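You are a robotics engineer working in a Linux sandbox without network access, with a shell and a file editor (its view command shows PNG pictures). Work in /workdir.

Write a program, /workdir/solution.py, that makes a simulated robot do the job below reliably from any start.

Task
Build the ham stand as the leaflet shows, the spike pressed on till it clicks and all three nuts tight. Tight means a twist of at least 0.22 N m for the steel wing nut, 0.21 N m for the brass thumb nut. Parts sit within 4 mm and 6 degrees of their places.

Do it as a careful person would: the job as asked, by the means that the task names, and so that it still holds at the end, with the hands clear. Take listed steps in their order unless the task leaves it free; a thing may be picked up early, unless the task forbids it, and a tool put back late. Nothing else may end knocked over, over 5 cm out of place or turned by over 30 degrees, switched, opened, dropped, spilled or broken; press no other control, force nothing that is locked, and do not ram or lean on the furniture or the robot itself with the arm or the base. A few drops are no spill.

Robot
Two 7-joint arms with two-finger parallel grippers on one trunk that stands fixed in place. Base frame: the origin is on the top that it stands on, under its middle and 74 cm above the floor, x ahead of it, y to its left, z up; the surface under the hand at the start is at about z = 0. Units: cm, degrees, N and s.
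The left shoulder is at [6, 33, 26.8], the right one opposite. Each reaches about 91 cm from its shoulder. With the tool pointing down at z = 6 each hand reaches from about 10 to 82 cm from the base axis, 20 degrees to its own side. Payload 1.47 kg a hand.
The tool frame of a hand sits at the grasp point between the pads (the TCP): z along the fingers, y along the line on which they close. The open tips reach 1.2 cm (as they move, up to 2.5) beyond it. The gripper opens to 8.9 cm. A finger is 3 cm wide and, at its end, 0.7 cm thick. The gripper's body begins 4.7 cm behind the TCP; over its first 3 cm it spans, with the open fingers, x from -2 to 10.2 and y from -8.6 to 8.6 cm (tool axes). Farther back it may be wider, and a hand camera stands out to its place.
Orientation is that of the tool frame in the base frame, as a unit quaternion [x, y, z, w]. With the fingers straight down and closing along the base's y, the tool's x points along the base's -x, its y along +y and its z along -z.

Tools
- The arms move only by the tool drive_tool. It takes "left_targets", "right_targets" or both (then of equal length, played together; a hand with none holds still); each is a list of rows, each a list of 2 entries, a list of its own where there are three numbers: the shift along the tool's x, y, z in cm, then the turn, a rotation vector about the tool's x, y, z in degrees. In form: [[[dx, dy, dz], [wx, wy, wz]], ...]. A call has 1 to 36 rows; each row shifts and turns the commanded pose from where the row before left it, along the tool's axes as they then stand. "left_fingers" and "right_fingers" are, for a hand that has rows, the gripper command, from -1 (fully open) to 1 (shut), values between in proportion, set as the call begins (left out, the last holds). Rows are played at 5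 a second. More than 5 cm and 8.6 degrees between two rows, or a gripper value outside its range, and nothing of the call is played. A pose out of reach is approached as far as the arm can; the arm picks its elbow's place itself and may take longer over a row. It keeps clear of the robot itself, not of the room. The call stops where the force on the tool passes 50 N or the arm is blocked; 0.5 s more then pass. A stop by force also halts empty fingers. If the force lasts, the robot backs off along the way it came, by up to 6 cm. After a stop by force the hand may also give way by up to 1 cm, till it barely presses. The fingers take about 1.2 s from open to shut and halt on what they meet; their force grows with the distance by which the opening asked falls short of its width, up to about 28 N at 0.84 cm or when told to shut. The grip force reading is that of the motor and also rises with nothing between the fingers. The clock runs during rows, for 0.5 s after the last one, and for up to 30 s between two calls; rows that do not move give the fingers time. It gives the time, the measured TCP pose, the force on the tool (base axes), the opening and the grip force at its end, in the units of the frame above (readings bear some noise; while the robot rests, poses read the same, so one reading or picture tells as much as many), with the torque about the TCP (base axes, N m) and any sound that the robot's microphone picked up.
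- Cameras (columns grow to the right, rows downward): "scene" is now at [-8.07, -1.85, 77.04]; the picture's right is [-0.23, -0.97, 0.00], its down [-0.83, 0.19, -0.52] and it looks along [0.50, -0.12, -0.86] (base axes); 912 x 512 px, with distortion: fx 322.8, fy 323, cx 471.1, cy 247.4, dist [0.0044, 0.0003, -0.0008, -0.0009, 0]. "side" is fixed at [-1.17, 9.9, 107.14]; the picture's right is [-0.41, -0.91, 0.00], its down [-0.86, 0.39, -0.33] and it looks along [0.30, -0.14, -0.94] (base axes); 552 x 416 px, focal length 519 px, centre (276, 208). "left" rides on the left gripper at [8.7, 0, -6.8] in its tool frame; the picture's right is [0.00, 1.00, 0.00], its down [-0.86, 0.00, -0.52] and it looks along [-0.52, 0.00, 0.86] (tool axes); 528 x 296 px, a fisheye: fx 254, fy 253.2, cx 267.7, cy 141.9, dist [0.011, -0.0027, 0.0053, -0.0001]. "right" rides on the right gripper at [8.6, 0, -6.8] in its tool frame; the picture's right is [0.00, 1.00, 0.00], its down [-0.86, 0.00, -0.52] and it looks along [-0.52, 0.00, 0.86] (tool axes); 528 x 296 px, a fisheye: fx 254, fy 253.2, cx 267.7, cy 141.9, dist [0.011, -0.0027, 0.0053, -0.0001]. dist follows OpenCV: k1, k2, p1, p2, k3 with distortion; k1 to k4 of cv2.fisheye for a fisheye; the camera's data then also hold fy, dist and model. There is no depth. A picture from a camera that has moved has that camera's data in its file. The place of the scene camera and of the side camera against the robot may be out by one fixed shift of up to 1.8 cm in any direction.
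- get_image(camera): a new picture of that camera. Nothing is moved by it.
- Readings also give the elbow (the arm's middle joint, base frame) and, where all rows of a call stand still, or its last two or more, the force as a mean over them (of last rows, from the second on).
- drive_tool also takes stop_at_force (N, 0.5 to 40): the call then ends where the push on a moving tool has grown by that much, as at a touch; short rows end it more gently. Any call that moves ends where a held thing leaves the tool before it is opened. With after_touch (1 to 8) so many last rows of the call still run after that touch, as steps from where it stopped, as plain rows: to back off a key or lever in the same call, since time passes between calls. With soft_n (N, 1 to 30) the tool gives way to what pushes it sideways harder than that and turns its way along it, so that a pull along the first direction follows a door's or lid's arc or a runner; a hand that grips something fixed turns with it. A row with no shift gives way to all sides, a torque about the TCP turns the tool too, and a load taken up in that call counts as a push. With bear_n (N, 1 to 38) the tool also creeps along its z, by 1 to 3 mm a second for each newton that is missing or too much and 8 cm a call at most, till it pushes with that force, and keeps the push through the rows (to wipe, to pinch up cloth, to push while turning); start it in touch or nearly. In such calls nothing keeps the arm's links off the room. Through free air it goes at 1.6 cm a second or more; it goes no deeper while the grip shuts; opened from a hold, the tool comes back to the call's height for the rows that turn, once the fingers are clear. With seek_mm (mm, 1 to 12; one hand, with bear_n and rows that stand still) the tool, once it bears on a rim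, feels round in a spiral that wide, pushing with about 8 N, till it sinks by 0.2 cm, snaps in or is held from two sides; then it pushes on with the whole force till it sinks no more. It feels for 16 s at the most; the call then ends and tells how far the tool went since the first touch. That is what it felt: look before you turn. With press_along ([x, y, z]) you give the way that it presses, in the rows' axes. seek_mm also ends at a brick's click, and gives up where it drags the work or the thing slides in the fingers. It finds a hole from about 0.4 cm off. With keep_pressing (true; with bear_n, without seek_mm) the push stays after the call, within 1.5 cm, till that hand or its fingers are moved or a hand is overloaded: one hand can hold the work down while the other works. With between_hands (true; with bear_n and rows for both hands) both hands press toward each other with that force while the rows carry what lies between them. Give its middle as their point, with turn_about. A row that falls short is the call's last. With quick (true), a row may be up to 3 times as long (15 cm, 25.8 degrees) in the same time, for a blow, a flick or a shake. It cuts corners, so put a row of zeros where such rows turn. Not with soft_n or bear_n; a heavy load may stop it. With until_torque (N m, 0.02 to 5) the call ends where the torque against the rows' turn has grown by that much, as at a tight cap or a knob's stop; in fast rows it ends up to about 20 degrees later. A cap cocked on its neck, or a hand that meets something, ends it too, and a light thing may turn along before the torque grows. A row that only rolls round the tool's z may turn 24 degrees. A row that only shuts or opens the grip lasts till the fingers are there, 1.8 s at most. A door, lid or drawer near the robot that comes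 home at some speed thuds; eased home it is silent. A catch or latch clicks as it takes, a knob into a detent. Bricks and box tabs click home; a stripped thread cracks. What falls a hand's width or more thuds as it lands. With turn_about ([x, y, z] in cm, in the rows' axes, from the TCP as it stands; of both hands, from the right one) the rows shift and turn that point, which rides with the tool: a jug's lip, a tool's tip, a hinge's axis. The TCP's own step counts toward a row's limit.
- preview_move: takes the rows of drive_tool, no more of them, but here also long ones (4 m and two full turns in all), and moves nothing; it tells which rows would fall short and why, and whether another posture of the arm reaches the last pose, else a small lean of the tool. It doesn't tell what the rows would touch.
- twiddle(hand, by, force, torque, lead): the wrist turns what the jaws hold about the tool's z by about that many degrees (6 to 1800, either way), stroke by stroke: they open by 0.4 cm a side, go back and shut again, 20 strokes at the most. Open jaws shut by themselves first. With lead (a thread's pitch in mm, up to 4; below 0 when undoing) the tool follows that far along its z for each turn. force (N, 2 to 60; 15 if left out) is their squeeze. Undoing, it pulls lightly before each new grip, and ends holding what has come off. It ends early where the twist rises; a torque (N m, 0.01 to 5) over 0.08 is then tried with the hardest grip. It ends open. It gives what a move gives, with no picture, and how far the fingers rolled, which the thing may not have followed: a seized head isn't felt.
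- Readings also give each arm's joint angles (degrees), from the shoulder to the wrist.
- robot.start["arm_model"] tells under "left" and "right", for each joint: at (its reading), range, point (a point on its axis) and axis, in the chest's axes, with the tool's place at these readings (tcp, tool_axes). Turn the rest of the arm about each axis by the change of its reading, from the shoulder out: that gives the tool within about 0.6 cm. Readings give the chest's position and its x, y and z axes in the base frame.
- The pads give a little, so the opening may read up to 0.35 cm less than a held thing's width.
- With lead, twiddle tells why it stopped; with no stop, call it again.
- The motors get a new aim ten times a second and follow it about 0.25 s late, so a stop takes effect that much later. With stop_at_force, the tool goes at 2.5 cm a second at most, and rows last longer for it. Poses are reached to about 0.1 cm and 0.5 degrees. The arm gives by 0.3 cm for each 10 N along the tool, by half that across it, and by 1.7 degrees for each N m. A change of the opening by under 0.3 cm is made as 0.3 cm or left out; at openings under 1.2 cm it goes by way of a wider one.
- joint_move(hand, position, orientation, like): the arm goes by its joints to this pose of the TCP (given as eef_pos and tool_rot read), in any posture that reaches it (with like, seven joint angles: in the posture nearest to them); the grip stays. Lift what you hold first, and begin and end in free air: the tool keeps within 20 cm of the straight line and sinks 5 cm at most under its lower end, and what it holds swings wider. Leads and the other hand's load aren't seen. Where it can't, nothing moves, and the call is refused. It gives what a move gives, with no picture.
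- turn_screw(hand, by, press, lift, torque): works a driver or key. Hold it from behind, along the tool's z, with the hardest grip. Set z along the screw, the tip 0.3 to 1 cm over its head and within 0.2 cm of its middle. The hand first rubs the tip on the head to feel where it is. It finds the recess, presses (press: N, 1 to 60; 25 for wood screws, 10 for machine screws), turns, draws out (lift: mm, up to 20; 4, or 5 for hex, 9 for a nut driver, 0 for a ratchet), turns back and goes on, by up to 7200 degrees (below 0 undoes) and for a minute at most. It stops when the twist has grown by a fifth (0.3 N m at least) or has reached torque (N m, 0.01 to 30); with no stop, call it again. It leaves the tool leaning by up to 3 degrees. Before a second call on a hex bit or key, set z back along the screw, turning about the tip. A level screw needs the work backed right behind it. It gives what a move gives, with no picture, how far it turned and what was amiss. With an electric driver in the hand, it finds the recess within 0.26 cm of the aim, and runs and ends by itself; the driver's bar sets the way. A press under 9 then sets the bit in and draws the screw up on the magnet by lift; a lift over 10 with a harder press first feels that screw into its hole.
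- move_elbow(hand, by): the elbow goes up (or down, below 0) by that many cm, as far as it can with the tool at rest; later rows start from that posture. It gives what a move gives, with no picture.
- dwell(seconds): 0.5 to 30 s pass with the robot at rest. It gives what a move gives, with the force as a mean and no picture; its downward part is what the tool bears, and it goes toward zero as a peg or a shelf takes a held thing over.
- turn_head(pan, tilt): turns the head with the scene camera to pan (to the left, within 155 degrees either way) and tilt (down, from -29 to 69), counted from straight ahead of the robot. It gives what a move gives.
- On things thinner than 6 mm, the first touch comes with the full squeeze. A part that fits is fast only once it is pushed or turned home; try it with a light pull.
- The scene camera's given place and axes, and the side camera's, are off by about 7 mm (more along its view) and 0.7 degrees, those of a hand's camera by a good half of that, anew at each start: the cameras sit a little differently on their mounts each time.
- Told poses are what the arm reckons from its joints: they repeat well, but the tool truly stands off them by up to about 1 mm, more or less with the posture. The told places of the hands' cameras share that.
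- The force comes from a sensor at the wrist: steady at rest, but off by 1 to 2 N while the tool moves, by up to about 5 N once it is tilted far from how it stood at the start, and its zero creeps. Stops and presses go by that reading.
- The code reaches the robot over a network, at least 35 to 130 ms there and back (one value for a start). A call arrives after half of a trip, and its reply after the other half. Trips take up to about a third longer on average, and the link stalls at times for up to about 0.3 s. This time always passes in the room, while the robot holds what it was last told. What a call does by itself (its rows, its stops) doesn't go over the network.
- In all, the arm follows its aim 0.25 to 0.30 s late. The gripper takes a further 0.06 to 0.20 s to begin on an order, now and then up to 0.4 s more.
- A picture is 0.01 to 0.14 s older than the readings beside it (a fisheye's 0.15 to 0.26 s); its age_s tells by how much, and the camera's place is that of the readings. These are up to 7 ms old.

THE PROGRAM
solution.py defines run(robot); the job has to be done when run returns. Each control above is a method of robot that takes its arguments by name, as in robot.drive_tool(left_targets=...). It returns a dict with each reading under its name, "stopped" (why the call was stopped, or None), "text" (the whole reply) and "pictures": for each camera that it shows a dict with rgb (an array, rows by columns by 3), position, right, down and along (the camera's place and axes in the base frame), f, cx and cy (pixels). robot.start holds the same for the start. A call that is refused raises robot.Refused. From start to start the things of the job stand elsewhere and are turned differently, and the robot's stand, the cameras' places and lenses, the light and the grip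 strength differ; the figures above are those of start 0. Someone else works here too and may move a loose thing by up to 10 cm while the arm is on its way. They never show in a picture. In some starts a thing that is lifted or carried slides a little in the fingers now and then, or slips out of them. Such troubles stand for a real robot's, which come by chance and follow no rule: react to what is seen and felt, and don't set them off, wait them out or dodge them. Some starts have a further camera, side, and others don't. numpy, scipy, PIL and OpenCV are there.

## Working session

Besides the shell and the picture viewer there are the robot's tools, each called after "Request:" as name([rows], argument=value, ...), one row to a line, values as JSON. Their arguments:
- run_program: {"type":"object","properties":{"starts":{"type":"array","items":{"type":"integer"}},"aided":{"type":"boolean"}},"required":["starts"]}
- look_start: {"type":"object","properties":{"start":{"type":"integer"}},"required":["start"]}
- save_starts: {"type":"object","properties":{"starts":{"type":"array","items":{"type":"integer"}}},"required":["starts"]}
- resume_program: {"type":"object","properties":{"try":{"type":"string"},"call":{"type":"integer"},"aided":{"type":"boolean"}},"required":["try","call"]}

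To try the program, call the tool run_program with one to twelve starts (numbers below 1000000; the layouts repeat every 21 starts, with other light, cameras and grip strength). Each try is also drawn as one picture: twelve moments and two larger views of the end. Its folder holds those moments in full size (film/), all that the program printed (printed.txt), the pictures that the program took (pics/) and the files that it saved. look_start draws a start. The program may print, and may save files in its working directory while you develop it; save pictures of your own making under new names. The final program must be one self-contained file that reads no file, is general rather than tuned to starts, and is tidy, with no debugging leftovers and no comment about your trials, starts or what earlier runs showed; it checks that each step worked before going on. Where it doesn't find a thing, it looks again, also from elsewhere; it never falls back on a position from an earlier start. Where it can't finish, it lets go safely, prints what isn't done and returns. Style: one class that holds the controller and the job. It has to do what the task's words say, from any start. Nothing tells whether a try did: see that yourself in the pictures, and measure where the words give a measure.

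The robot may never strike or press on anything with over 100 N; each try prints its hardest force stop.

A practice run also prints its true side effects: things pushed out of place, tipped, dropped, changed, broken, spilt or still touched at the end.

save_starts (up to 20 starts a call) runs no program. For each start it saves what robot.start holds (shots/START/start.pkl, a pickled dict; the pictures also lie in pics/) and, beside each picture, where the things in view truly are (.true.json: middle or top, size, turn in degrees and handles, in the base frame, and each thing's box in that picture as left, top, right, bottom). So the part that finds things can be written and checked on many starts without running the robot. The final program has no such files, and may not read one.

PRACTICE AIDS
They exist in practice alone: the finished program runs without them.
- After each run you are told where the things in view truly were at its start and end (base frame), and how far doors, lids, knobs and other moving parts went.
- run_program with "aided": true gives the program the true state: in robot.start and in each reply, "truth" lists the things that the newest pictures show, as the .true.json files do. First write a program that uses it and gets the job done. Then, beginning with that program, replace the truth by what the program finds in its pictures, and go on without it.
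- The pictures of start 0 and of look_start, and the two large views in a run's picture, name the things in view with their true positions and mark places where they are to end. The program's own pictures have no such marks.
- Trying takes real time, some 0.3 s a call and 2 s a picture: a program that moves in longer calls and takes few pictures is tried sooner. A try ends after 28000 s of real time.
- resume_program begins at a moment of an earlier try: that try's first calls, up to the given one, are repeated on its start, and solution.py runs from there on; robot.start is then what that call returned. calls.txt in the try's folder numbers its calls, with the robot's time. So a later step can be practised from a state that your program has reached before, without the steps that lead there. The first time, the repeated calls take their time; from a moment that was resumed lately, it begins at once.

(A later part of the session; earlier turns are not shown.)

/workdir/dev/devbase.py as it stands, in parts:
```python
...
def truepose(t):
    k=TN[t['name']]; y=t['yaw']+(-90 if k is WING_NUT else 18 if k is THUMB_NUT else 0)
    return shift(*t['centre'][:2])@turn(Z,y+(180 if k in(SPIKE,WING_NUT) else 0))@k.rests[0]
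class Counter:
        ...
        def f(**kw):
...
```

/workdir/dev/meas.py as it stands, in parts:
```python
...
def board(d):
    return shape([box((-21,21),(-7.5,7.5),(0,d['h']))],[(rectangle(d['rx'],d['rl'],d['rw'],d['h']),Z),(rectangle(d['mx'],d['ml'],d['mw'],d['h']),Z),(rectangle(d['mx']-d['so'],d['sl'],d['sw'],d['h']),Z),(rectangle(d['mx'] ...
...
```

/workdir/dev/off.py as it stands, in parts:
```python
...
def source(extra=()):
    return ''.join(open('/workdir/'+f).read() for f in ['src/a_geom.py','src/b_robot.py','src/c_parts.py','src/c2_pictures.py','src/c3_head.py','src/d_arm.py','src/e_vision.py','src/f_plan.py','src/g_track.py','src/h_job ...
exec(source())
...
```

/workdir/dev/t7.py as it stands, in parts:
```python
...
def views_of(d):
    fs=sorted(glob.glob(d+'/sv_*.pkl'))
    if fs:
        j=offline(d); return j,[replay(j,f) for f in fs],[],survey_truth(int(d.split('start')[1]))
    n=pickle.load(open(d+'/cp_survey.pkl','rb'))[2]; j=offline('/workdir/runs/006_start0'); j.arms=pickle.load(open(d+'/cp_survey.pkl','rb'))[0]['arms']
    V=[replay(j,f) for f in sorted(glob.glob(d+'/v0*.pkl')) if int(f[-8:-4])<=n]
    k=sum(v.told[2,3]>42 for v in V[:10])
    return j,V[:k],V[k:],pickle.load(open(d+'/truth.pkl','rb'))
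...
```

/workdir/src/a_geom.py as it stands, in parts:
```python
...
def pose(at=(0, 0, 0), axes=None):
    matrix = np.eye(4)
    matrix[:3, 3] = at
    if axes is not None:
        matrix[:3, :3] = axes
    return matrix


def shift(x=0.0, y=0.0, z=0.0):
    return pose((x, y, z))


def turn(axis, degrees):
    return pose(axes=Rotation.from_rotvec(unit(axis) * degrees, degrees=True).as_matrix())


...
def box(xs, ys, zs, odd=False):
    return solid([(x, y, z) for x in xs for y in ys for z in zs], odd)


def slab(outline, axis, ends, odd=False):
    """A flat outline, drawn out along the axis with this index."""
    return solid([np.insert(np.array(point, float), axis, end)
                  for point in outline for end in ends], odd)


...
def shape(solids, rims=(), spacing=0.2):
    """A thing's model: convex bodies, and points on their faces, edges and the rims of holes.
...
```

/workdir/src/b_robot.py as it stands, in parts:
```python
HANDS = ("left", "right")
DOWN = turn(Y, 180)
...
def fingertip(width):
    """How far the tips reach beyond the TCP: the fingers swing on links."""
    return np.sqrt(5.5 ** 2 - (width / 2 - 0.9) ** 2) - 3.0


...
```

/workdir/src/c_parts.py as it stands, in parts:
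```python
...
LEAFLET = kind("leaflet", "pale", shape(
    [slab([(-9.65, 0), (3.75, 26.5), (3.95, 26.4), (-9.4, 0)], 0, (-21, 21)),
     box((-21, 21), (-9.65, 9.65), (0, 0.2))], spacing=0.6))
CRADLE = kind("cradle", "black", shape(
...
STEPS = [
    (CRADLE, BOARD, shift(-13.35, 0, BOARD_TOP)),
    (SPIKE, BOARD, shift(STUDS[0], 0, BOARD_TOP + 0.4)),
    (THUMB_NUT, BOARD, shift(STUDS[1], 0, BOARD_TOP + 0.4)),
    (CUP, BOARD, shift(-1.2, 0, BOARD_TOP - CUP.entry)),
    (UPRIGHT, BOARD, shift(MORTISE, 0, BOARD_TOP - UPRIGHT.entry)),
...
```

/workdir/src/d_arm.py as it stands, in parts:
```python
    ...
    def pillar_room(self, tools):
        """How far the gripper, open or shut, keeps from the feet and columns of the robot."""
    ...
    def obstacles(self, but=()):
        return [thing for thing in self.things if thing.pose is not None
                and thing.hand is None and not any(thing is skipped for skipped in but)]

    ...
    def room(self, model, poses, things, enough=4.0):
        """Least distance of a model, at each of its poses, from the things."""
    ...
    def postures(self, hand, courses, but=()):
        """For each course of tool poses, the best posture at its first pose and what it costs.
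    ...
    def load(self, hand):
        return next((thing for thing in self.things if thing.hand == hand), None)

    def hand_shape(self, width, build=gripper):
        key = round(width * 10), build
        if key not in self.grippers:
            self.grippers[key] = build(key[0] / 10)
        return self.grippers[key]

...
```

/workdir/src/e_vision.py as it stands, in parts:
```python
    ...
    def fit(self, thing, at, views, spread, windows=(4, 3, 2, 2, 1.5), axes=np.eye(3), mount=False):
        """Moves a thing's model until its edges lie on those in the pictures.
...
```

View /workdir/tmp/a.png

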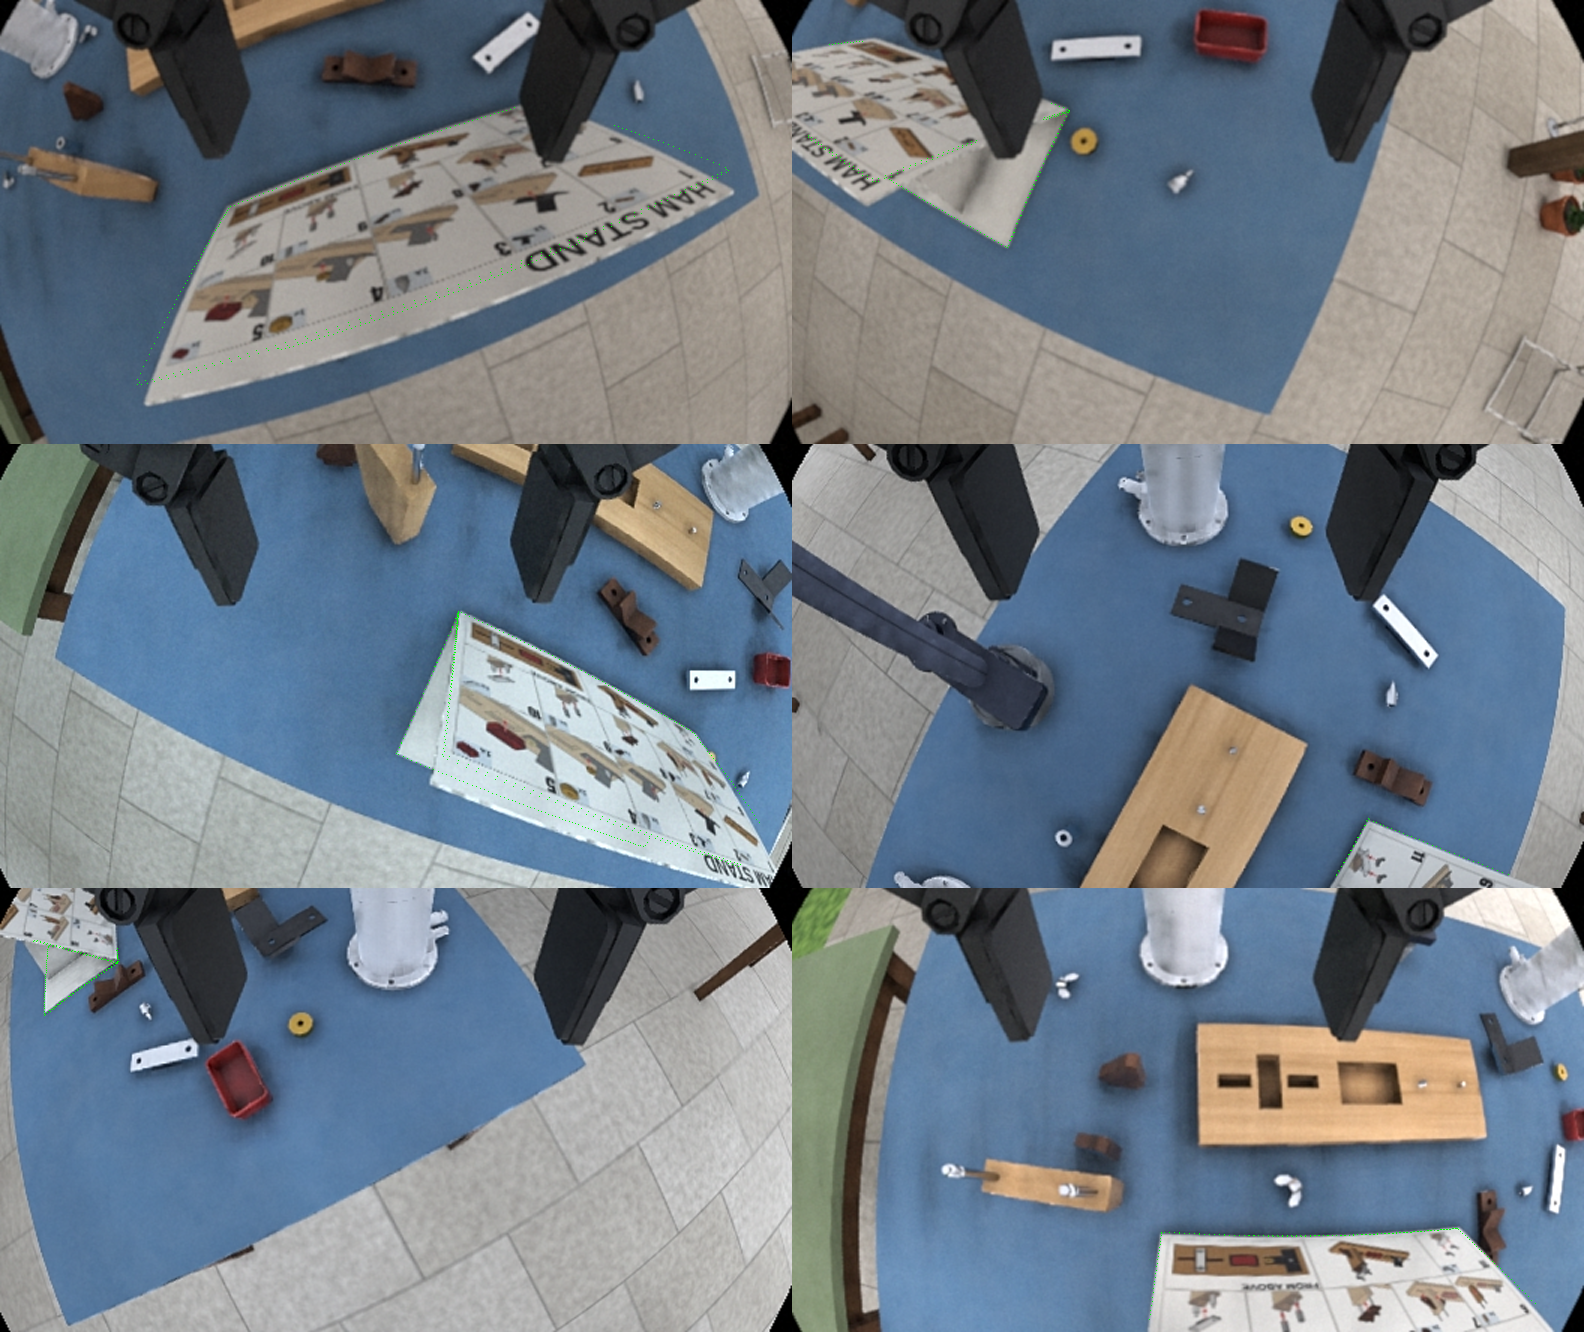

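```bash
cd /workdir/dev; cat > t9.py <<'E'
from t7 import *
data=[]
for a in ('023_start0','023_start1','023_start2','023_start3','023_start4'):
    j,V,C,tr=views_of('/workdir/runs/'+a); st=pickle.load(open(f'/workdir/runs/{a}/cp_survey.pkl','rb'))[0]; j.mounts=st['mounts']; j.calibrated=set(HANDS)
    data.append((j,V+C,truepose(next(t for t in tr if t['name']=='leaflet'))))
for z in (25.5,26,26.5):
  out=[]
  for y in np.arange(3.5,7.6,.25):
    m=shape([slab([(-9.65,0),(y,z),(y+.2,z-.1),(-9.4,0)],0,(-21,21))],spacing=.6); s=[]
    for j,V,T in data:
        th=j.things[1]; th.shape=m; s.append(j.fit(th,T,V,(.05,.05,.02,.05,.05,.3),(2,1.5))[1])
    out.append(f'{y}:{np.mean(s):.2f}')
  print(z,*out)
E
python3 t9.py
```

```text
25.5 3.5:0.70 3.75:0.71 4.0:0.72 4.25:0.73 4.5:0.77 4.75:0.79 5.0:0.79 5.25:0.73 5.5:0.73 5.75:0.71 6.0:0.68 6.25:0.64 6.5:0.61 6.75:0.61 7.0:0.62 7.25:0.62 7.5:0.62
26 3.5:0.70 3.75:0.70 4.0:0.71 4.25:0.72 4.5:0.74 4.75:0.77 5.0:0.79 5.25:0.81 5.5:0.79 5.75:0.74 6.0:0.67 6.25:0.65 6.5:0.64 6.75:0.63 7.0:0.62 7.25:0.62 7.5:0.62
26.5 3.5:0.68 3.75:0.69 4.0:0.69 4.25:0.70 4.5:0.72 4.75:0.73 5.0:0.80 5.25:0.84 5.5:0.83 5.75:0.78 6.0:0.71 6.25:0.67 6.5:0.66 6.75:0.64 7.0:0.63 7.25:0.62 7.5:0.62
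```

```bash
cd /workdir; python3 - <<'E'
p='src/c_parts.py'; s=open(p).read()
s=s.replace('''    [slab([(-9.65, 0), (3.75, 26.5), (3.95, 26.4), (-9.4, 0)], 0, (-21, 21)),
     box((-21, 21), (-9.65, 9.65), (0, 0.2))], spacing=0.6))''','''    [slab([(-9.65, 0.1), (5.35, 26.5), (5.55, 26.4), (-9.4, 0)], 0, (-21, 21)),
     box((-21, 21), (-9.65, 9.65), (0, 0.2)),
     slab([(-9.4, 0), (3.0, 22.0), (9.65, 0)], 0, (-0.2, 0.2), True)], spacing=0.6))''')
open(p,'w').write(s)
E
cd dev; cat > t10.py <<'E'
from ov import *
def fromcp(d,name):
    st=pickle.load(open(f'/workdir/runs/{d}/cp_{name}.pkl','rb')); n=st[2]
    fs=[int(f[-8:-4]) for f in sorted(glob.glob(f'/workdir/runs/{d}/v0*.pkl'))]
    j,v=load('/workdir/runs/'+d,max(k for k in fs if k<=n)); st=st[0]
    for t,x in zip(j.things,st['things']):
        vars(t).update({k:v for k,v in x.items() if k not in('kind','shape')}); t.host=None if x['host'] is None else j.things[x['host']]
    j.mounts,j.calibrated,j.table,j.arms=st['mounts'],st['calibrated'],st['table'],st['arms']
    return j
if __name__=='__main__':
    j=fromcp('023_start3','done0'); th=j.things[3]; th.pose=shift(42,44); seat=j.board.pose@STEPS[1][2]; print(seat[:3,3])
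    for hand in HANDS:
      for yaw in range(0,360,30):
        tool=seat@turn(Z,yaw)@shift(z=0.35+fingertip(1.6))@DOWN
        things=j.obstacles([th]); fixed=[t for t in things if t.host or t is j.board]
        c,q=j.postures(hand,np.array([[shift(z=3.4)@tool,tool,tool@shift(z=-7)]]),[th])[::-1]
        print(hand,yaw,'room',j.room(j.hand_shape(3.2),tool[None],fixed,1),j.room(j.hand_shape(3.2),tool[None],things,1),'pillar',j.pillar_room(tool[None]),'post',c)
E
python3 t10.py; python3 ov.py a.png 2 1.5 - 1 023_start2 1193 1196 872 875
```

```text
[19.74 17.44  3.5 ]
left 0 room [-0.11] [-0.11] pillar [4.91] post [inf]
left 30 room [-0.25] [-0.25] pillar [2.97] post [inf]
left 60 room [-0.12] [-0.12] pillar [3.97] post [inf]
left 90 room [0.4] [0.4] pillar [6.4] post [inf]
left 120 room [-0.11] [-0.11] pillar [4.85] post [inf]
left 150 room [-0.25] [-0.25] pillar [5.83] post [inf]
left 180 room [-0.11] [-0.11] pillar [7.35] post [inf]
left 210 room [-0.25] [-0.25] pillar [7.4] post [inf]
left 240 room [-0.12] [-0.12] pillar [7.17] post [inf]
left 270 room [0.4] [0.4] pillar [6.4] post [inf]
left 300 room [-0.11] [-0.11] pillar [4.85] post [inf]
left 330 room [-0.25] [-0.25] pillar [5.83] post [inf]
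right 0 room [-0.11] [-0.11] pillar [4.91] post [0.56]
right 30 room [-0.25] [-0.25] pillar [2.97] post [2.5]
right 60 room [-0.12] [-0.12] pillar [3.97] post [1.35]
right 90 room [0.4] [0.4] pillar [6.4] post [0.]
right 120 room [-0.11] [-0.11] pillar [4.85] post [0.23]
right 150 room [-0.25] [-0.25] pillar [5.83] post [1.99]
right 180 room [-0.11] [-0.11] pillar [7.35] post [1.59]
right 210 room [-0.25] [-0.25] pillar [7.4] post [0.26]
right 240 room [-0.12] [-0.12] pillar [7.17] post [0.07]
right 270 room [0.4] [0.4] pillar [6.4] post [0.]
right 300 room [-0.11] [-0.11] pillar [4.85] post [0.]
right 330 room [-0.25] [-0.25] pillar [5.83] post [0.]
```

View /workdir/tmp/a.png

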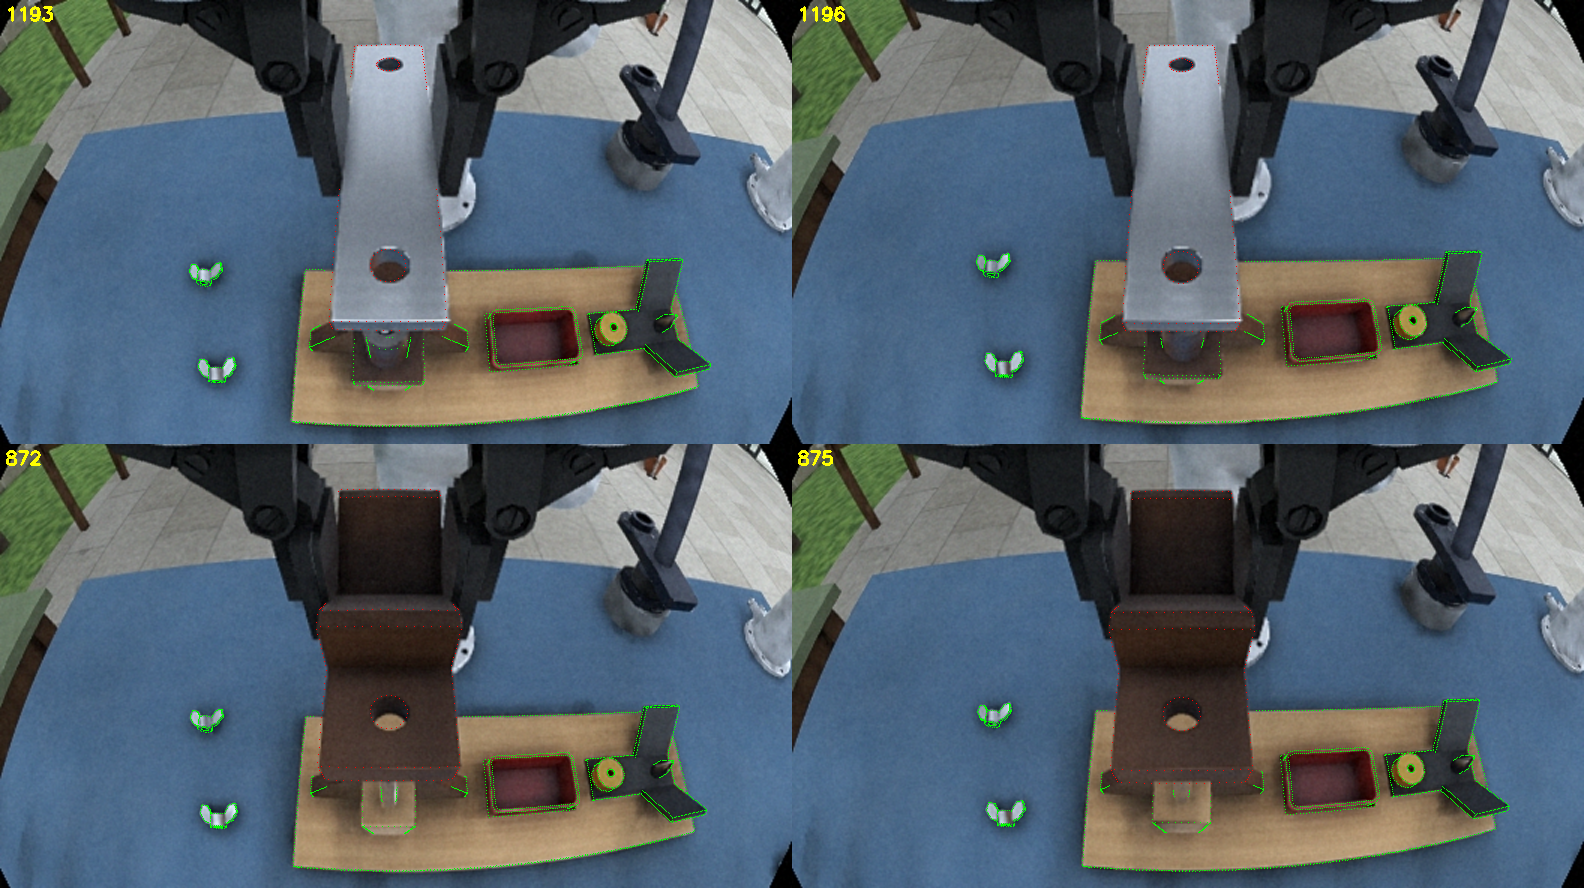

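```bash
cd /workdir; ls; ls src dev; wc -l src/*; cat dev/mk.sh; cat src/a_geom.py src/b_robot.py src/c_parts.py
```

```text
dev
pics
runs
shots
solution.py
src
start0
tmp
dev:
base.py
cal1.py
cal2.py
carve.py
col.py
devbase.py
e1.py
e2.py
e3.py
e4.py
e5.py
e6.py
fit1.py
fit2.py
head_tmp.py
lg.py
lib.py
meas.py
mk.sh
mont.py
off.py
ov.py
par.sh
par2.sh
pk.py
rect.py
t1.py
t10.py
t2.py
t3.py
t4.py
t5.py
t6.py
t7.py
t8.py
t9.py
x1.py
x2.py

src:
a_geom.py
b_robot.py
c2_pictures.py
c3_head.py
c_parts.py
d_arm.py
e_vision.py
f_plan.py
g_track.py
h_job.py
  178 src/a_geom.py
   76 src/b_robot.py
   62 src/c2_pictures.py
   23 src/c3_head.py
  124 src/c_parts.py
  378 src/d_arm.py
  246 src/e_vision.py
  141 src/f_plan.py
  168 src/g_track.py
  241 src/h_job.py
 1637 total
cd /workdir; cat src/a_geom.py src/b_robot.py src/c_parts.py src/c2_pictures.py src/c3_head.py src/d_arm.py src/e_vision.py src/f_plan.py src/g_track.py src/h_job.py $( [ -f src/i_main.py ] && echo src/i_main.py ) ${1:+dev/devbase.py dev/$1} > solution.py; python3 -c "import ast;ast.parse(open('solution.py').read())"
"""Builds the ham stand with two arms. Lengths are in cm, angles in degrees, forces in N."""
from types import SimpleNamespace as Record

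import cv2
import numpy as np
from scipy.sparse.csgraph import dijkstra
from scipy.spatial import ConvexHull
from scipy.spatial.transform import Rotation

X, Y, Z = np.eye(3)


def unit(vectors):
    vectors = np.asarray(vectors, float)
    return vectors / (np.linalg.norm(vectors, axis=-1, keepdims=True) + 1e-12)


def pose(at=(0, 0, 0), axes=None):
    matrix = np.eye(4)
    matrix[:3, 3] = at
    if axes is not None:
        matrix[:3, :3] = axes
    return matrix


def shift(x=0.0, y=0.0, z=0.0):
    return pose((x, y, z))


def turn(axis, degrees):
    return pose(axes=Rotation.from_rotvec(unit(axis) * degrees, degrees=True).as_matrix())


def inverse(matrix):
    return np.linalg.inv(matrix)


def upended(up):
    """The turn that points this direction of a frame straight up."""
    axis = np.cross(up, Z)
    return turn(axis if axis.any() else Y, np.degrees(np.arccos(np.clip(unit(up)[2], -1, 1))))


def carry(matrix, points):
    """Points of a frame, expressed in the frame that the pose (or each of many) is given in."""
    return points @ np.swapaxes(matrix[..., :3, :3], -1, -2) + matrix[..., None, :3, 3]


def turn_between(first, second):
    """Rotation vector from one pose to another, in the first one's axes."""
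    return Rotation.from_matrix(first[:3, :3].T @ second[:3, :3]).as_rotvec(degrees=True)


def gap_between(first, second):
    """Distance and angle between two poses."""
    return (np.linalg.norm(first[:3, 3] - second[:3, 3]),
            np.linalg.norm(turn_between(first, second)))


def nudged(matrix, step):
    """The pose shifted by step[:3] and turned about its own origin by step[3:] (radians)."""
    return pose(matrix[:3, 3] + step[:3],
                Rotation.from_rotvec(step[3:]).as_matrix() @ matrix[:3, :3])


def solid(corners, odd=False):
    """A convex body with its faces and edges; an odd one is not of its thing's main colour."""
    corners = np.array(corners, float).reshape(-1, 3)
    hull = ConvexHull(corners)
    edges = []
    for face, others in enumerate(hull.neighbors):
        for k, other in enumerate(others):
            first, second = hull.equations[face, :3], hull.equations[other, :3]
            if other > face and first @ second < 0.9999:
                start, end = corners[np.delete(hull.simplices[face], k)]
                edges.append((start, end, first, second))
    return Record(corners=corners[hull.vertices], edges=edges, odd=odd,
                  triangles=corners[hull.simplices], normals=hull.equations[:, :3],
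                  planes=np.unique(hull.equations.round(5), axis=0))


def box(xs, ys, zs, odd=False):
    return solid([(x, y, z) for x in xs for y in ys for z in zs], odd)


def slab(outline, axis, ends, odd=False):
    """A flat outline, drawn out along the axis with this index."""
    return solid([np.insert(np.array(point, float), axis, end)
                  for point in outline for end in ends], odd)


def circle(radius, z, x=0.0, y=0.0, sides=24):
    angles = np.arange(sides) * 2 * np.pi / sides
    return np.c_[x + radius * np.cos(angles), y + radius * np.sin(angles), np.full(sides, z)]


def lathe(profile, odd=False, x=0.0, y=0.0, sides=24):
    return solid([circle(radius, z, x, y, sides) for radius, z in profile], odd)


def rectangle(x, length, width, z, bevel=0.0):
    a, b = length / 2, width / 2
    quarter = [(a, b)]
    if bevel:
        quarter = [(a - bevel + bevel * np.cos(t), b - bevel + bevel * np.sin(t))
                   for t in np.linspace(0, np.pi / 2, 4)]
    half = quarter + [(-u, v) for u, v in quarter[::-1]]
    return np.array([(x + u, v, z) for u, v in half + [(-u, -v) for u, v in half]])


def depth_in(body, points):
    """How deep points lie in a convex body; negative outside, and then at most their distance."""
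    return -(points @ body.planes[:, :3].T + body.planes[:, 3]).max(axis=-1)


def shadowed(model, eye, points, margin):
    """Which points the model, grown by a margin, hides from an eye; all in the model's frame."""
    rays = points - eye
    nearest = np.clip(rays @ (model.middle - eye) / (rays ** 2).sum(axis=1), 0, 1)
    near = np.flatnonzero(np.linalg.norm(eye + nearest[:, None] * rays - model.middle, axis=1)
                          < model.radius + 2 * abs(margin))
    hidden = np.zeros(len(points), bool)
    for body in model.solids if len(near) else ():
        outside = body.planes[:, :3] @ eye + body.planes[:, 3] - margin
        closing = -rays[near] @ body.planes[:, :3].T + 1e-12
        crossing = outside / closing
        hidden[near] |= (np.where(closing > 0, crossing, 0).max(axis=1, initial=0)
                         < np.where(closing < 0, crossing, 1).min(axis=1, initial=1))
    return hidden


def edge_points(solids, rims, spacing):
    """Rows of point, direction, the two faces' normals and sharpness, along all open edges."""
    lines = [(*edge, body) for body in solids for edge in body.edges]
    for points, normal in rims:
        lines += [(a, b, normal, normal, None) for a, b in zip(points, np.roll(points, 1, axis=0))]
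    rows = []
    for start, end, first, second, body in lines:
        count = max(1, round(np.linalg.norm(end - start) / spacing))
        points = start + np.outer((np.arange(count) + 0.5) / count, end - start)
        keep = np.ones(count, bool)
        for face, other in ((first, second), (second, first)) if body else ():
            beyond = points + 0.04 * unit(other - face * (face @ other)) - 0.01 * face
            for neighbour in solids:
                if neighbour is not body:
                    keep &= depth_in(neighbour, beyond) < 0
        sharp = body is None or first @ second < 0.8
        rows += [np.r_[point, unit(end - start), first, second, sharp] for point in points[keep]]
    return np.array(rows)


def skin_points(solids, count=260):
    """Points spread over the faces of the bodies that have the thing's own colour, and normals."""
    own = [body for body in solids if not body.odd]
    triangles = np.vstack([body.triangles for body in own])
    normals = np.vstack([body.normals for body in own])
    sides = triangles[:, 1:] - triangles[:, :1]
    areas = np.cumsum(np.linalg.norm(np.cross(sides[:, 0], sides[:, 1]), axis=1))
    chosen = np.searchsorted(areas, (np.arange(count) + 0.5) / count * areas[-1])
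    shares = np.arange(count)[:, None] * (0.7549, 0.5698) % 1
    shares = np.where(shares.sum(axis=1, keepdims=True) > 1, 1 - shares, shares)
    return triangles[chosen, 0] + (shares[..., None] * sides[chosen]).sum(axis=1), normals[chosen]


def shape(solids, rims=(), spacing=0.2):
    """A thing's model: convex bodies, and points on their faces, edges and the rims of holes.

    A rim is a closed line and the normal of the face that it lies in.
    """
    rows = edge_points(solids, rims, spacing)
    skin, facing = skin_points(solids)
    corners = np.vstack([body.corners for body in solids])
    middle = (corners.min(axis=0) + corners.max(axis=0)) / 2
    _, sparse = np.unique(np.floor(rows[:, :3] / 0.6), axis=0, return_index=True)
    return Record(solids=solids, corners=corners, middle=middle, skin=skin, facing=facing,
                  points=rows[:, :3], tangents=rows[:, 3:6], probes=rows[sparse, :3],
                  normals=rows[:, 6:12].reshape(-1, 2, 3), sharp=rows[:, 12] > 0,
                  radius=np.linalg.norm(corners - middle, axis=1).max())
HANDS = ("left", "right")
DOWN = turn(Y, 180)
OPEN = 8.89
STILL = [[0, 0, 0], [0, 0, 0]]
EYE = np.array([8.65, 0.0, -6.8])
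EYE_TILT = 31.0
PARKED = np.array([0, -25, 0, 100, 0, 105, 0.0])
SWIVELS = ((0, 0), (30, 0), (-30, 0), (60, 0), (-60, 0), (45, 1), (-45, 1), (70, 1), (-70, 1))
FINEST_TURN = 0.45
BERTH = 3.0
GUARD = 0.95
GAPE = 1.6
SWEEP = 5.0
HOVER = 7.0
LIFT = 5.0
MOUNT_SPREAD = (0.6, 0.6, 0.6, 0.012, 0.012, 0.012)
RESTING = (2, 2, 0.05, 0.2, 0.2, 20)
STANDING = (0.5, 0.5, 0.05, 0.1, 0.1, 1)
SEATED = (0.3, 0.3, 0.05, 0.4, 0.4, 1)
TWIST = 0.3
HELD = (0.3, 0.04, 0.1, 0.4, 2, 0.4)
TABLE_AREA = ((-15, -105), (100, 105))

# Balls (link, x, y, z, radius) round the right arm as it points straight up, from its shoulder.
ARM_BALLS = np.array([
    (0, 0, 0, -24, 6.3), (0, -7, 0, -24, 3.5), (0, 0, 0, -17, 5.0), (1, 0, 0, -11, 5.0),
    (1, 0, 0, -5.5, 5.0), (1, 0, 0, 0, 5.4), (2, 0, 7.5, 0, 5.0), (2, 0, 7.5, 6, 5.0),
    (2, 0, 6, 11, 5.2), (2, 0, 1, 11, 5.4), (2, 0, 0, 17, 5.0), (3, 1, 0, 22, 5.0),
    (3, 5.25, 0, 29.3, 5.4), (4, 5.25, -6.5, 29.3, 4.8), (4, 1.5, -6.5, 34, 4.8),
    (4, -2.5, -4.5, 39, 4.8), (4, -2.5, 0, 40, 4.8), (4, -2.5, 0, 46, 4.6),
    (5, -2.5, -1, 51, 4.6), (5, -2.5, -5.5, 55, 4.0), (5, -2.5, -7, 59.5, 3.6),
    (5, -2.5, -6.5, 63.6, 4.0), (6, -2.5, 0, 63.6, 4.6), (6, -8.5, 0, 64.5, 5.0),
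    (6, -10.1, 0, 70, 4.4)])
# Balls (x, y, z, radius) round the gripper in the tool frame, and round the trunk.
HAND_BALLS = np.array([
    (0, 0, -14.5, 4.6), (0, 2, -10.5, 3.9), (0, -2, -10.5, 3.9), (0, 2.6, -6.5, 3.3),
    (0, -2.6, -6.5, 3.3), (-4.2, 0, -10.2, 3.0), (5.5, 0, -11, 1.6), (9.5, 0, -8.5, 2.4)])
TRUNK_BALLS = np.array([(0, 0, 2, 5.6), (1.5, 0, 6.5, 5.2), (-5, 0, 9, 5.0)]
                       + [(-2 - z / 10, 0, z, 3.6) for z in range(11, 80, 4)])


def viewpoint(target, heading, lean, distance):
    """The tool's pose whose camera looks at a target from so far off, leaning to this heading."""
    return (pose(target) @ turn(Z, heading) @ turn(Y, lean) @ shift(z=distance)
            @ turn(Z, 180) @ turn(Y, EYE_TILT) @ DOWN @ pose(-EYE))


def fingertip(width):
    """How far the tips reach beyond the TCP: the fingers swing on links."""
    return np.sqrt(5.5 ** 2 - (width / 2 - 0.9) ** 2) - 3.0


def finger_bodies(width):
    tip, inner = fingertip(width), width / 2
    bodies = [solid([(a * x, b * y, z) for x, y, z in ((2.9, 5.1, -4.7), (3.9, 4.7, -15.5))
                     for a in (1, -1) for b in (1, -1)])]
    for side in (1, -1):
        knuckle = [(1.6, inner + 0.1, tip - 4.1), (1.6, inner + 1.6, tip - 3.9),
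                   (0.9, 5.1 + 0.4 * width, tip - 6.0), (0.9, 5.1 + 0.4 * width, tip - 8.0),
                   (1.6, inner * 0.6 + 0.4, -4.9)]
        bodies += [box((-1.55, 1.55), (side * inner, side * (inner + 0.7)), (tip - 4.1, tip)),
                   box((-1.3, 1.3), (side * (inner + 0.7), side * (inner + 1.35)),
                       (tip - 4.1, tip - 1.25)),
                   solid([(s * x, side * y, z) for x, y, z in knuckle for s in (1, -1)])]
    return bodies


def fingers(width):
    return shape(finger_bodies(width), spacing=0.7)


def gripper(width):
    camera = [(7.7, -7.9), (10.2, -6.5), (11.5, -8.7), (9.0, -10.2)]
    stalk = [(3.5, -11.6), (8.2, -8.7), (8.8, -9.8), (3.5, -13.0)]
    return shape(finger_bodies(width) + [box((-6.1, -3), (-2.1, 2.1), (-12, -8.3)),
                 slab(camera, 1, (-1.6, 1.6)), slab(stalk, 1, (-0.6, 0.6))], spacing=0.7)


# The parts. Each has its origin under its middle, as it stands in the finished ham stand.
BOARD_TOP = 3.1
STUDS = (-16.5, -9.2)
RODS = (-4.3, 4.3)
MORTISE = 12.5


def holds(point, axis, width, cost=0.0):
    """The tool's poses in a part's frame that shut the fingers on a point, and their costs."""
    axis = unit(axis)
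    forward = unit(np.cross(axis, Z + 1e-6 * Y))
    tools, costs = [], []
    for side in (1, -1):
        square = pose(point, np.c_[side * forward, side * axis, np.cross(forward, axis)])
        for angle in range(0, 360, 5):
            for depth, shallow in ((1.5, 0), (1.0, 0.3), (0.6, 0.7), (0.35, 1.5)):
                for aside in (0, 0.5, -0.5, 1, -1):
                    tools.append(square @ turn(Y, angle) @ shift(aside, 0, depth - fingertip(width)))
                    costs.append(cost + shallow + 1.2 * abs(aside))
    return Record(tools=np.array(tools), costs=np.array(costs), width=width)


def kind(name, colour, model, turns=1, ups=(Z,), grips=(), entry=0.0, pitch=0.0):
    """A sort of part: its look, its symmetry, how it can rest and how it can be gripped.

    It looks the same in so many turns about z, and rests with one of the ups on top. A grip is a
    point, the line on which the fingers close there, and the width. It meets what takes it at the
    height entry over its seat.
    """
    rests = []
    for up in ups:
        tipped = upended(up)
        x, y, _ = carry(tipped, model.middle[None])[0]
        rests.append(shift(-x, -y, -carry(tipped, model.corners)[:, 2].min()) @ tipped)
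    return Record(name=name, colour=colour, shape=model, rests=rests, entry=entry, pitch=pitch,
                  round=turns > 10,
                  grips=[holds(*grip) for grip in grips],
                  symmetries=np.array([turn(Z, 360 * k / turns) for k in range(turns)]))


def holes(radius, z, places):
    return [(circle(radius, z, x, y), Z) for x, y in places]


def mirrored(outline, axis, ends):
    return [slab([(side * y, z) for y, z in outline], axis, ends) for side in (1, -1)]


ROD_PLACES = [(0, y) for y in RODS]
BOARD = kind("board", "wood", shape(
    [box((-21, 21), (-7.5, 7.5), (0.32, BOARD_TOP)), box((-18, 18), (-5, 5), (0, 0.32), True)]
    + [lathe([(0.37, BOARD_TOP), (0.37, 4.2), (0.3, 4.4)], True, x, sides=12) for x in STUDS],
    [(rectangle(x, length, width, BOARD_TOP), Z) for x, length, width in (
        (-1.2, 9.1, 5.7), (MORTISE, 2.88, 6.88),
        (MORTISE - 4.24, 4.06, 1.66), (MORTISE + 4.24, 4.06, 1.66))], 0.3))
LEAFLET = kind("leaflet", "pale", shape(
    [slab([(-9.65, 0.1), (5.35, 26.5), (5.55, 26.4), (-9.4, 0)], 0, (-21, 21)),
     box((-21, 21), (-9.65, 9.65), (0, 0.2)),
     slab([(-9.4, 0), (3.0, 22.0), (9.65, 0)], 0, (-0.2, 0.2), True)], spacing=0.6))
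CRADLE = kind("cradle", "black", shape(
    [box((-5.64, 5.64), (-2.19, 2.19), (0, 0.38))]
    + mirrored([(1.8, 0.37), (5.8, 4.58), (6.19, 4.2), (2.19, 0.0)], 0, (-5.64, -0.68)),
    holes(0.465, 0.38, [(-3.15, 0), (4.15, 0)])),
    grips=[((-3.16, side * 4.1, 2.4), X, 4.96) for side in (1, -1)], entry=1.3)
SPIKE = kind("spike", "steel", shape(
    [lathe([(0.8, 0), (0.8, 1.45), (0.14, 3.2)])], [(circle(0.41, 0), -Z)]),
    turns=12, ups=(X, Z), entry=0.9,
    grips=[((0, 0, 0.95), Y, 1.6), ((0, 0, 1.6), Z, 3.2, 3), ((0, -0.33, 1.6), (0, 1, 1.73), 3.24, 5)]
    + [((0, 0.33, 1.6), (0, -1, 1.73), 3.24, 5)])
THUMB_NUT = kind("brass thumb nut", "brass", shape(
    [lathe([(1.61, 0.6), (1.61, 1.8)], sides=10), lathe([(0.88, 0), (0.88, 0.6)])],
    holes(0.4, 1.8, [(0, 0)])), turns=10, ups=(Z, -Z, Y), grips=[((0, 0, 1.3), Y, 3.06)],
    entry=0.9, pitch=0.125)
CUP = kind("drip cup", "red", shape(
    [solid([rectangle(0, 8.7, 5.3, 0, 0.8), rectangle(0, 8.88, 5.5, 3.38, 0.8)])],
    [(rectangle(0, 8.32, 4.95, 3.38, 0.5), Z)]),
    turns=2, ups=(Z, -Z, Y), grips=[((0, 0, 2.9), Y, 5.5)], entry=2.0)
UPRIGHT = kind("upright", "wood", shape(
    [box((-1.4, 1.4), (-3.4, 3.4), (0, 1.8)),
     slab([(-4.15, 1.8), (4.15, 1.8), (5.6, 16.7), (-5.6, 16.7)], 0, (-1.39, 1.39))]
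    + [lathe(profile, True, y=y, sides=12) for y in RODS for profile in (
        [(0.36, 16.7), (0.36, 22.45)], [(0.4, 22.45), (0.4, 24.1), (0.28, 24.3)])], spacing=0.3),
    turns=2, ups=(Z, X), grips=[((0, 0, 15.7), X, 2.8)], entry=1.8)
BRACE = kind("brace", "brown", shape(
    [box((-1.98, 1.98), (-0.79, 0.79), (0, 1.5)),
     slab([(-2.79, 1.5), (-2.79, 9.1), (-1.57, 9.1), (2.77, 2.9), (2.77, 1.5)], 1,
          (-0.79, 0.79))]), ups=(Z, Y, -Y), entry=1.5,
    grips=[((-0.5, 0, 5.4), Y, 1.6), ((1.3, 0, 3.6), Y, 1.6)])
SADDLE = kind("saddle", "brown", shape(
    [box((-1.69, 1.69), (-5.78, 5.78), (0, 1.19))]
    + mirrored([(0.35, 1.19), (3.0, 1.19), (3.0, 2.98), (2.5, 2.98)], 0, (-1.69, 1.69)),
    holes(0.47, 1.19, ROD_PLACES)),
    turns=2, ups=(Z, X, -Z), grips=[((0, 0, 0.9), X, 3.4)], entry=7.6)
SPACER = kind("spacer", "steel", shape(
    [lathe([(0.9, 0), (0.9, 4.4)])], holes(0.425, 4.4, [(0, 0)]) + [(circle(0.425, 0), -Z)]),
    turns=12, ups=(Z, X), grips=[((0, 0, 3.3), Y, 1.8)], entry=6.4)
BAR = kind("clamp bar", "steel", shape(
    [box((-1.41, 1.41), (-5.8, 5.8), (0.73, 1.5)), box((-1.1, 1.1), (-2.7, 2.7), (0, 0.73), True)],
    holes(0.455, 1.5, ROD_PLACES)),
    turns=2, ups=(Z, -Z), grips=[((0, 0, 1.1), X, 2.8)], entry=2.0)
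WING_NUT = kind("wing nut", "steel", shape(
    [lathe([(0.86, 0), (0.86, 1.31)])]
    + mirrored([(0.7, 0.31), (1.52, 0.65), (2.09, 1.53), (1.89, 2.39), (1.27, 2.26), (0.7, 1.31)],
               0, (-0.2, 0.2)),
    holes(0.42, 1.31, [(0, 0)]) + [(circle(0.43, 0), -Z)], 0.15),
    turns=2, ups=(X, Z), entry=1.2, pitch=0.125,
    grips=[((0, 0, 0.9), X, 1.72), ((0, 0, 1.53), Y, 4.18), ((0, 0, 1.2), Z, 2.39, 3)]
    + [((0, side * 0.4, 1.3), (0, side, 1), 3.64, 4) for side in (1, -1)])

# The leaflet's steps: the part, the part that takes it, and its seat in that one's frame.
STEPS = [
    (CRADLE, BOARD, shift(-13.35, 0, BOARD_TOP)),
    (SPIKE, BOARD, shift(STUDS[0], 0, BOARD_TOP + 0.4)),
    (THUMB_NUT, BOARD, shift(STUDS[1], 0, BOARD_TOP + 0.4)),
    (CUP, BOARD, shift(-1.2, 0, BOARD_TOP - CUP.entry)),
    (UPRIGHT, BOARD, shift(MORTISE, 0, BOARD_TOP - UPRIGHT.entry)),
    (BRACE, BOARD, shift(MORTISE - 4.24, 0, BOARD_TOP - BRACE.entry) @ turn(Z, 180)),
    (BRACE, BOARD, shift(MORTISE + 4.24, 0, BOARD_TOP - BRACE.entry)),
    (SADDLE, UPRIGHT, shift(z=16.7)),
    *[(SPACER, UPRIGHT, shift(0, y, 17.9)) for y in RODS],
    (BAR, UPRIGHT, shift(z=21.57)),
    *[(WING_NUT, UPRIGHT, shift(0, y, 23.07)) for y in RODS]]
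```

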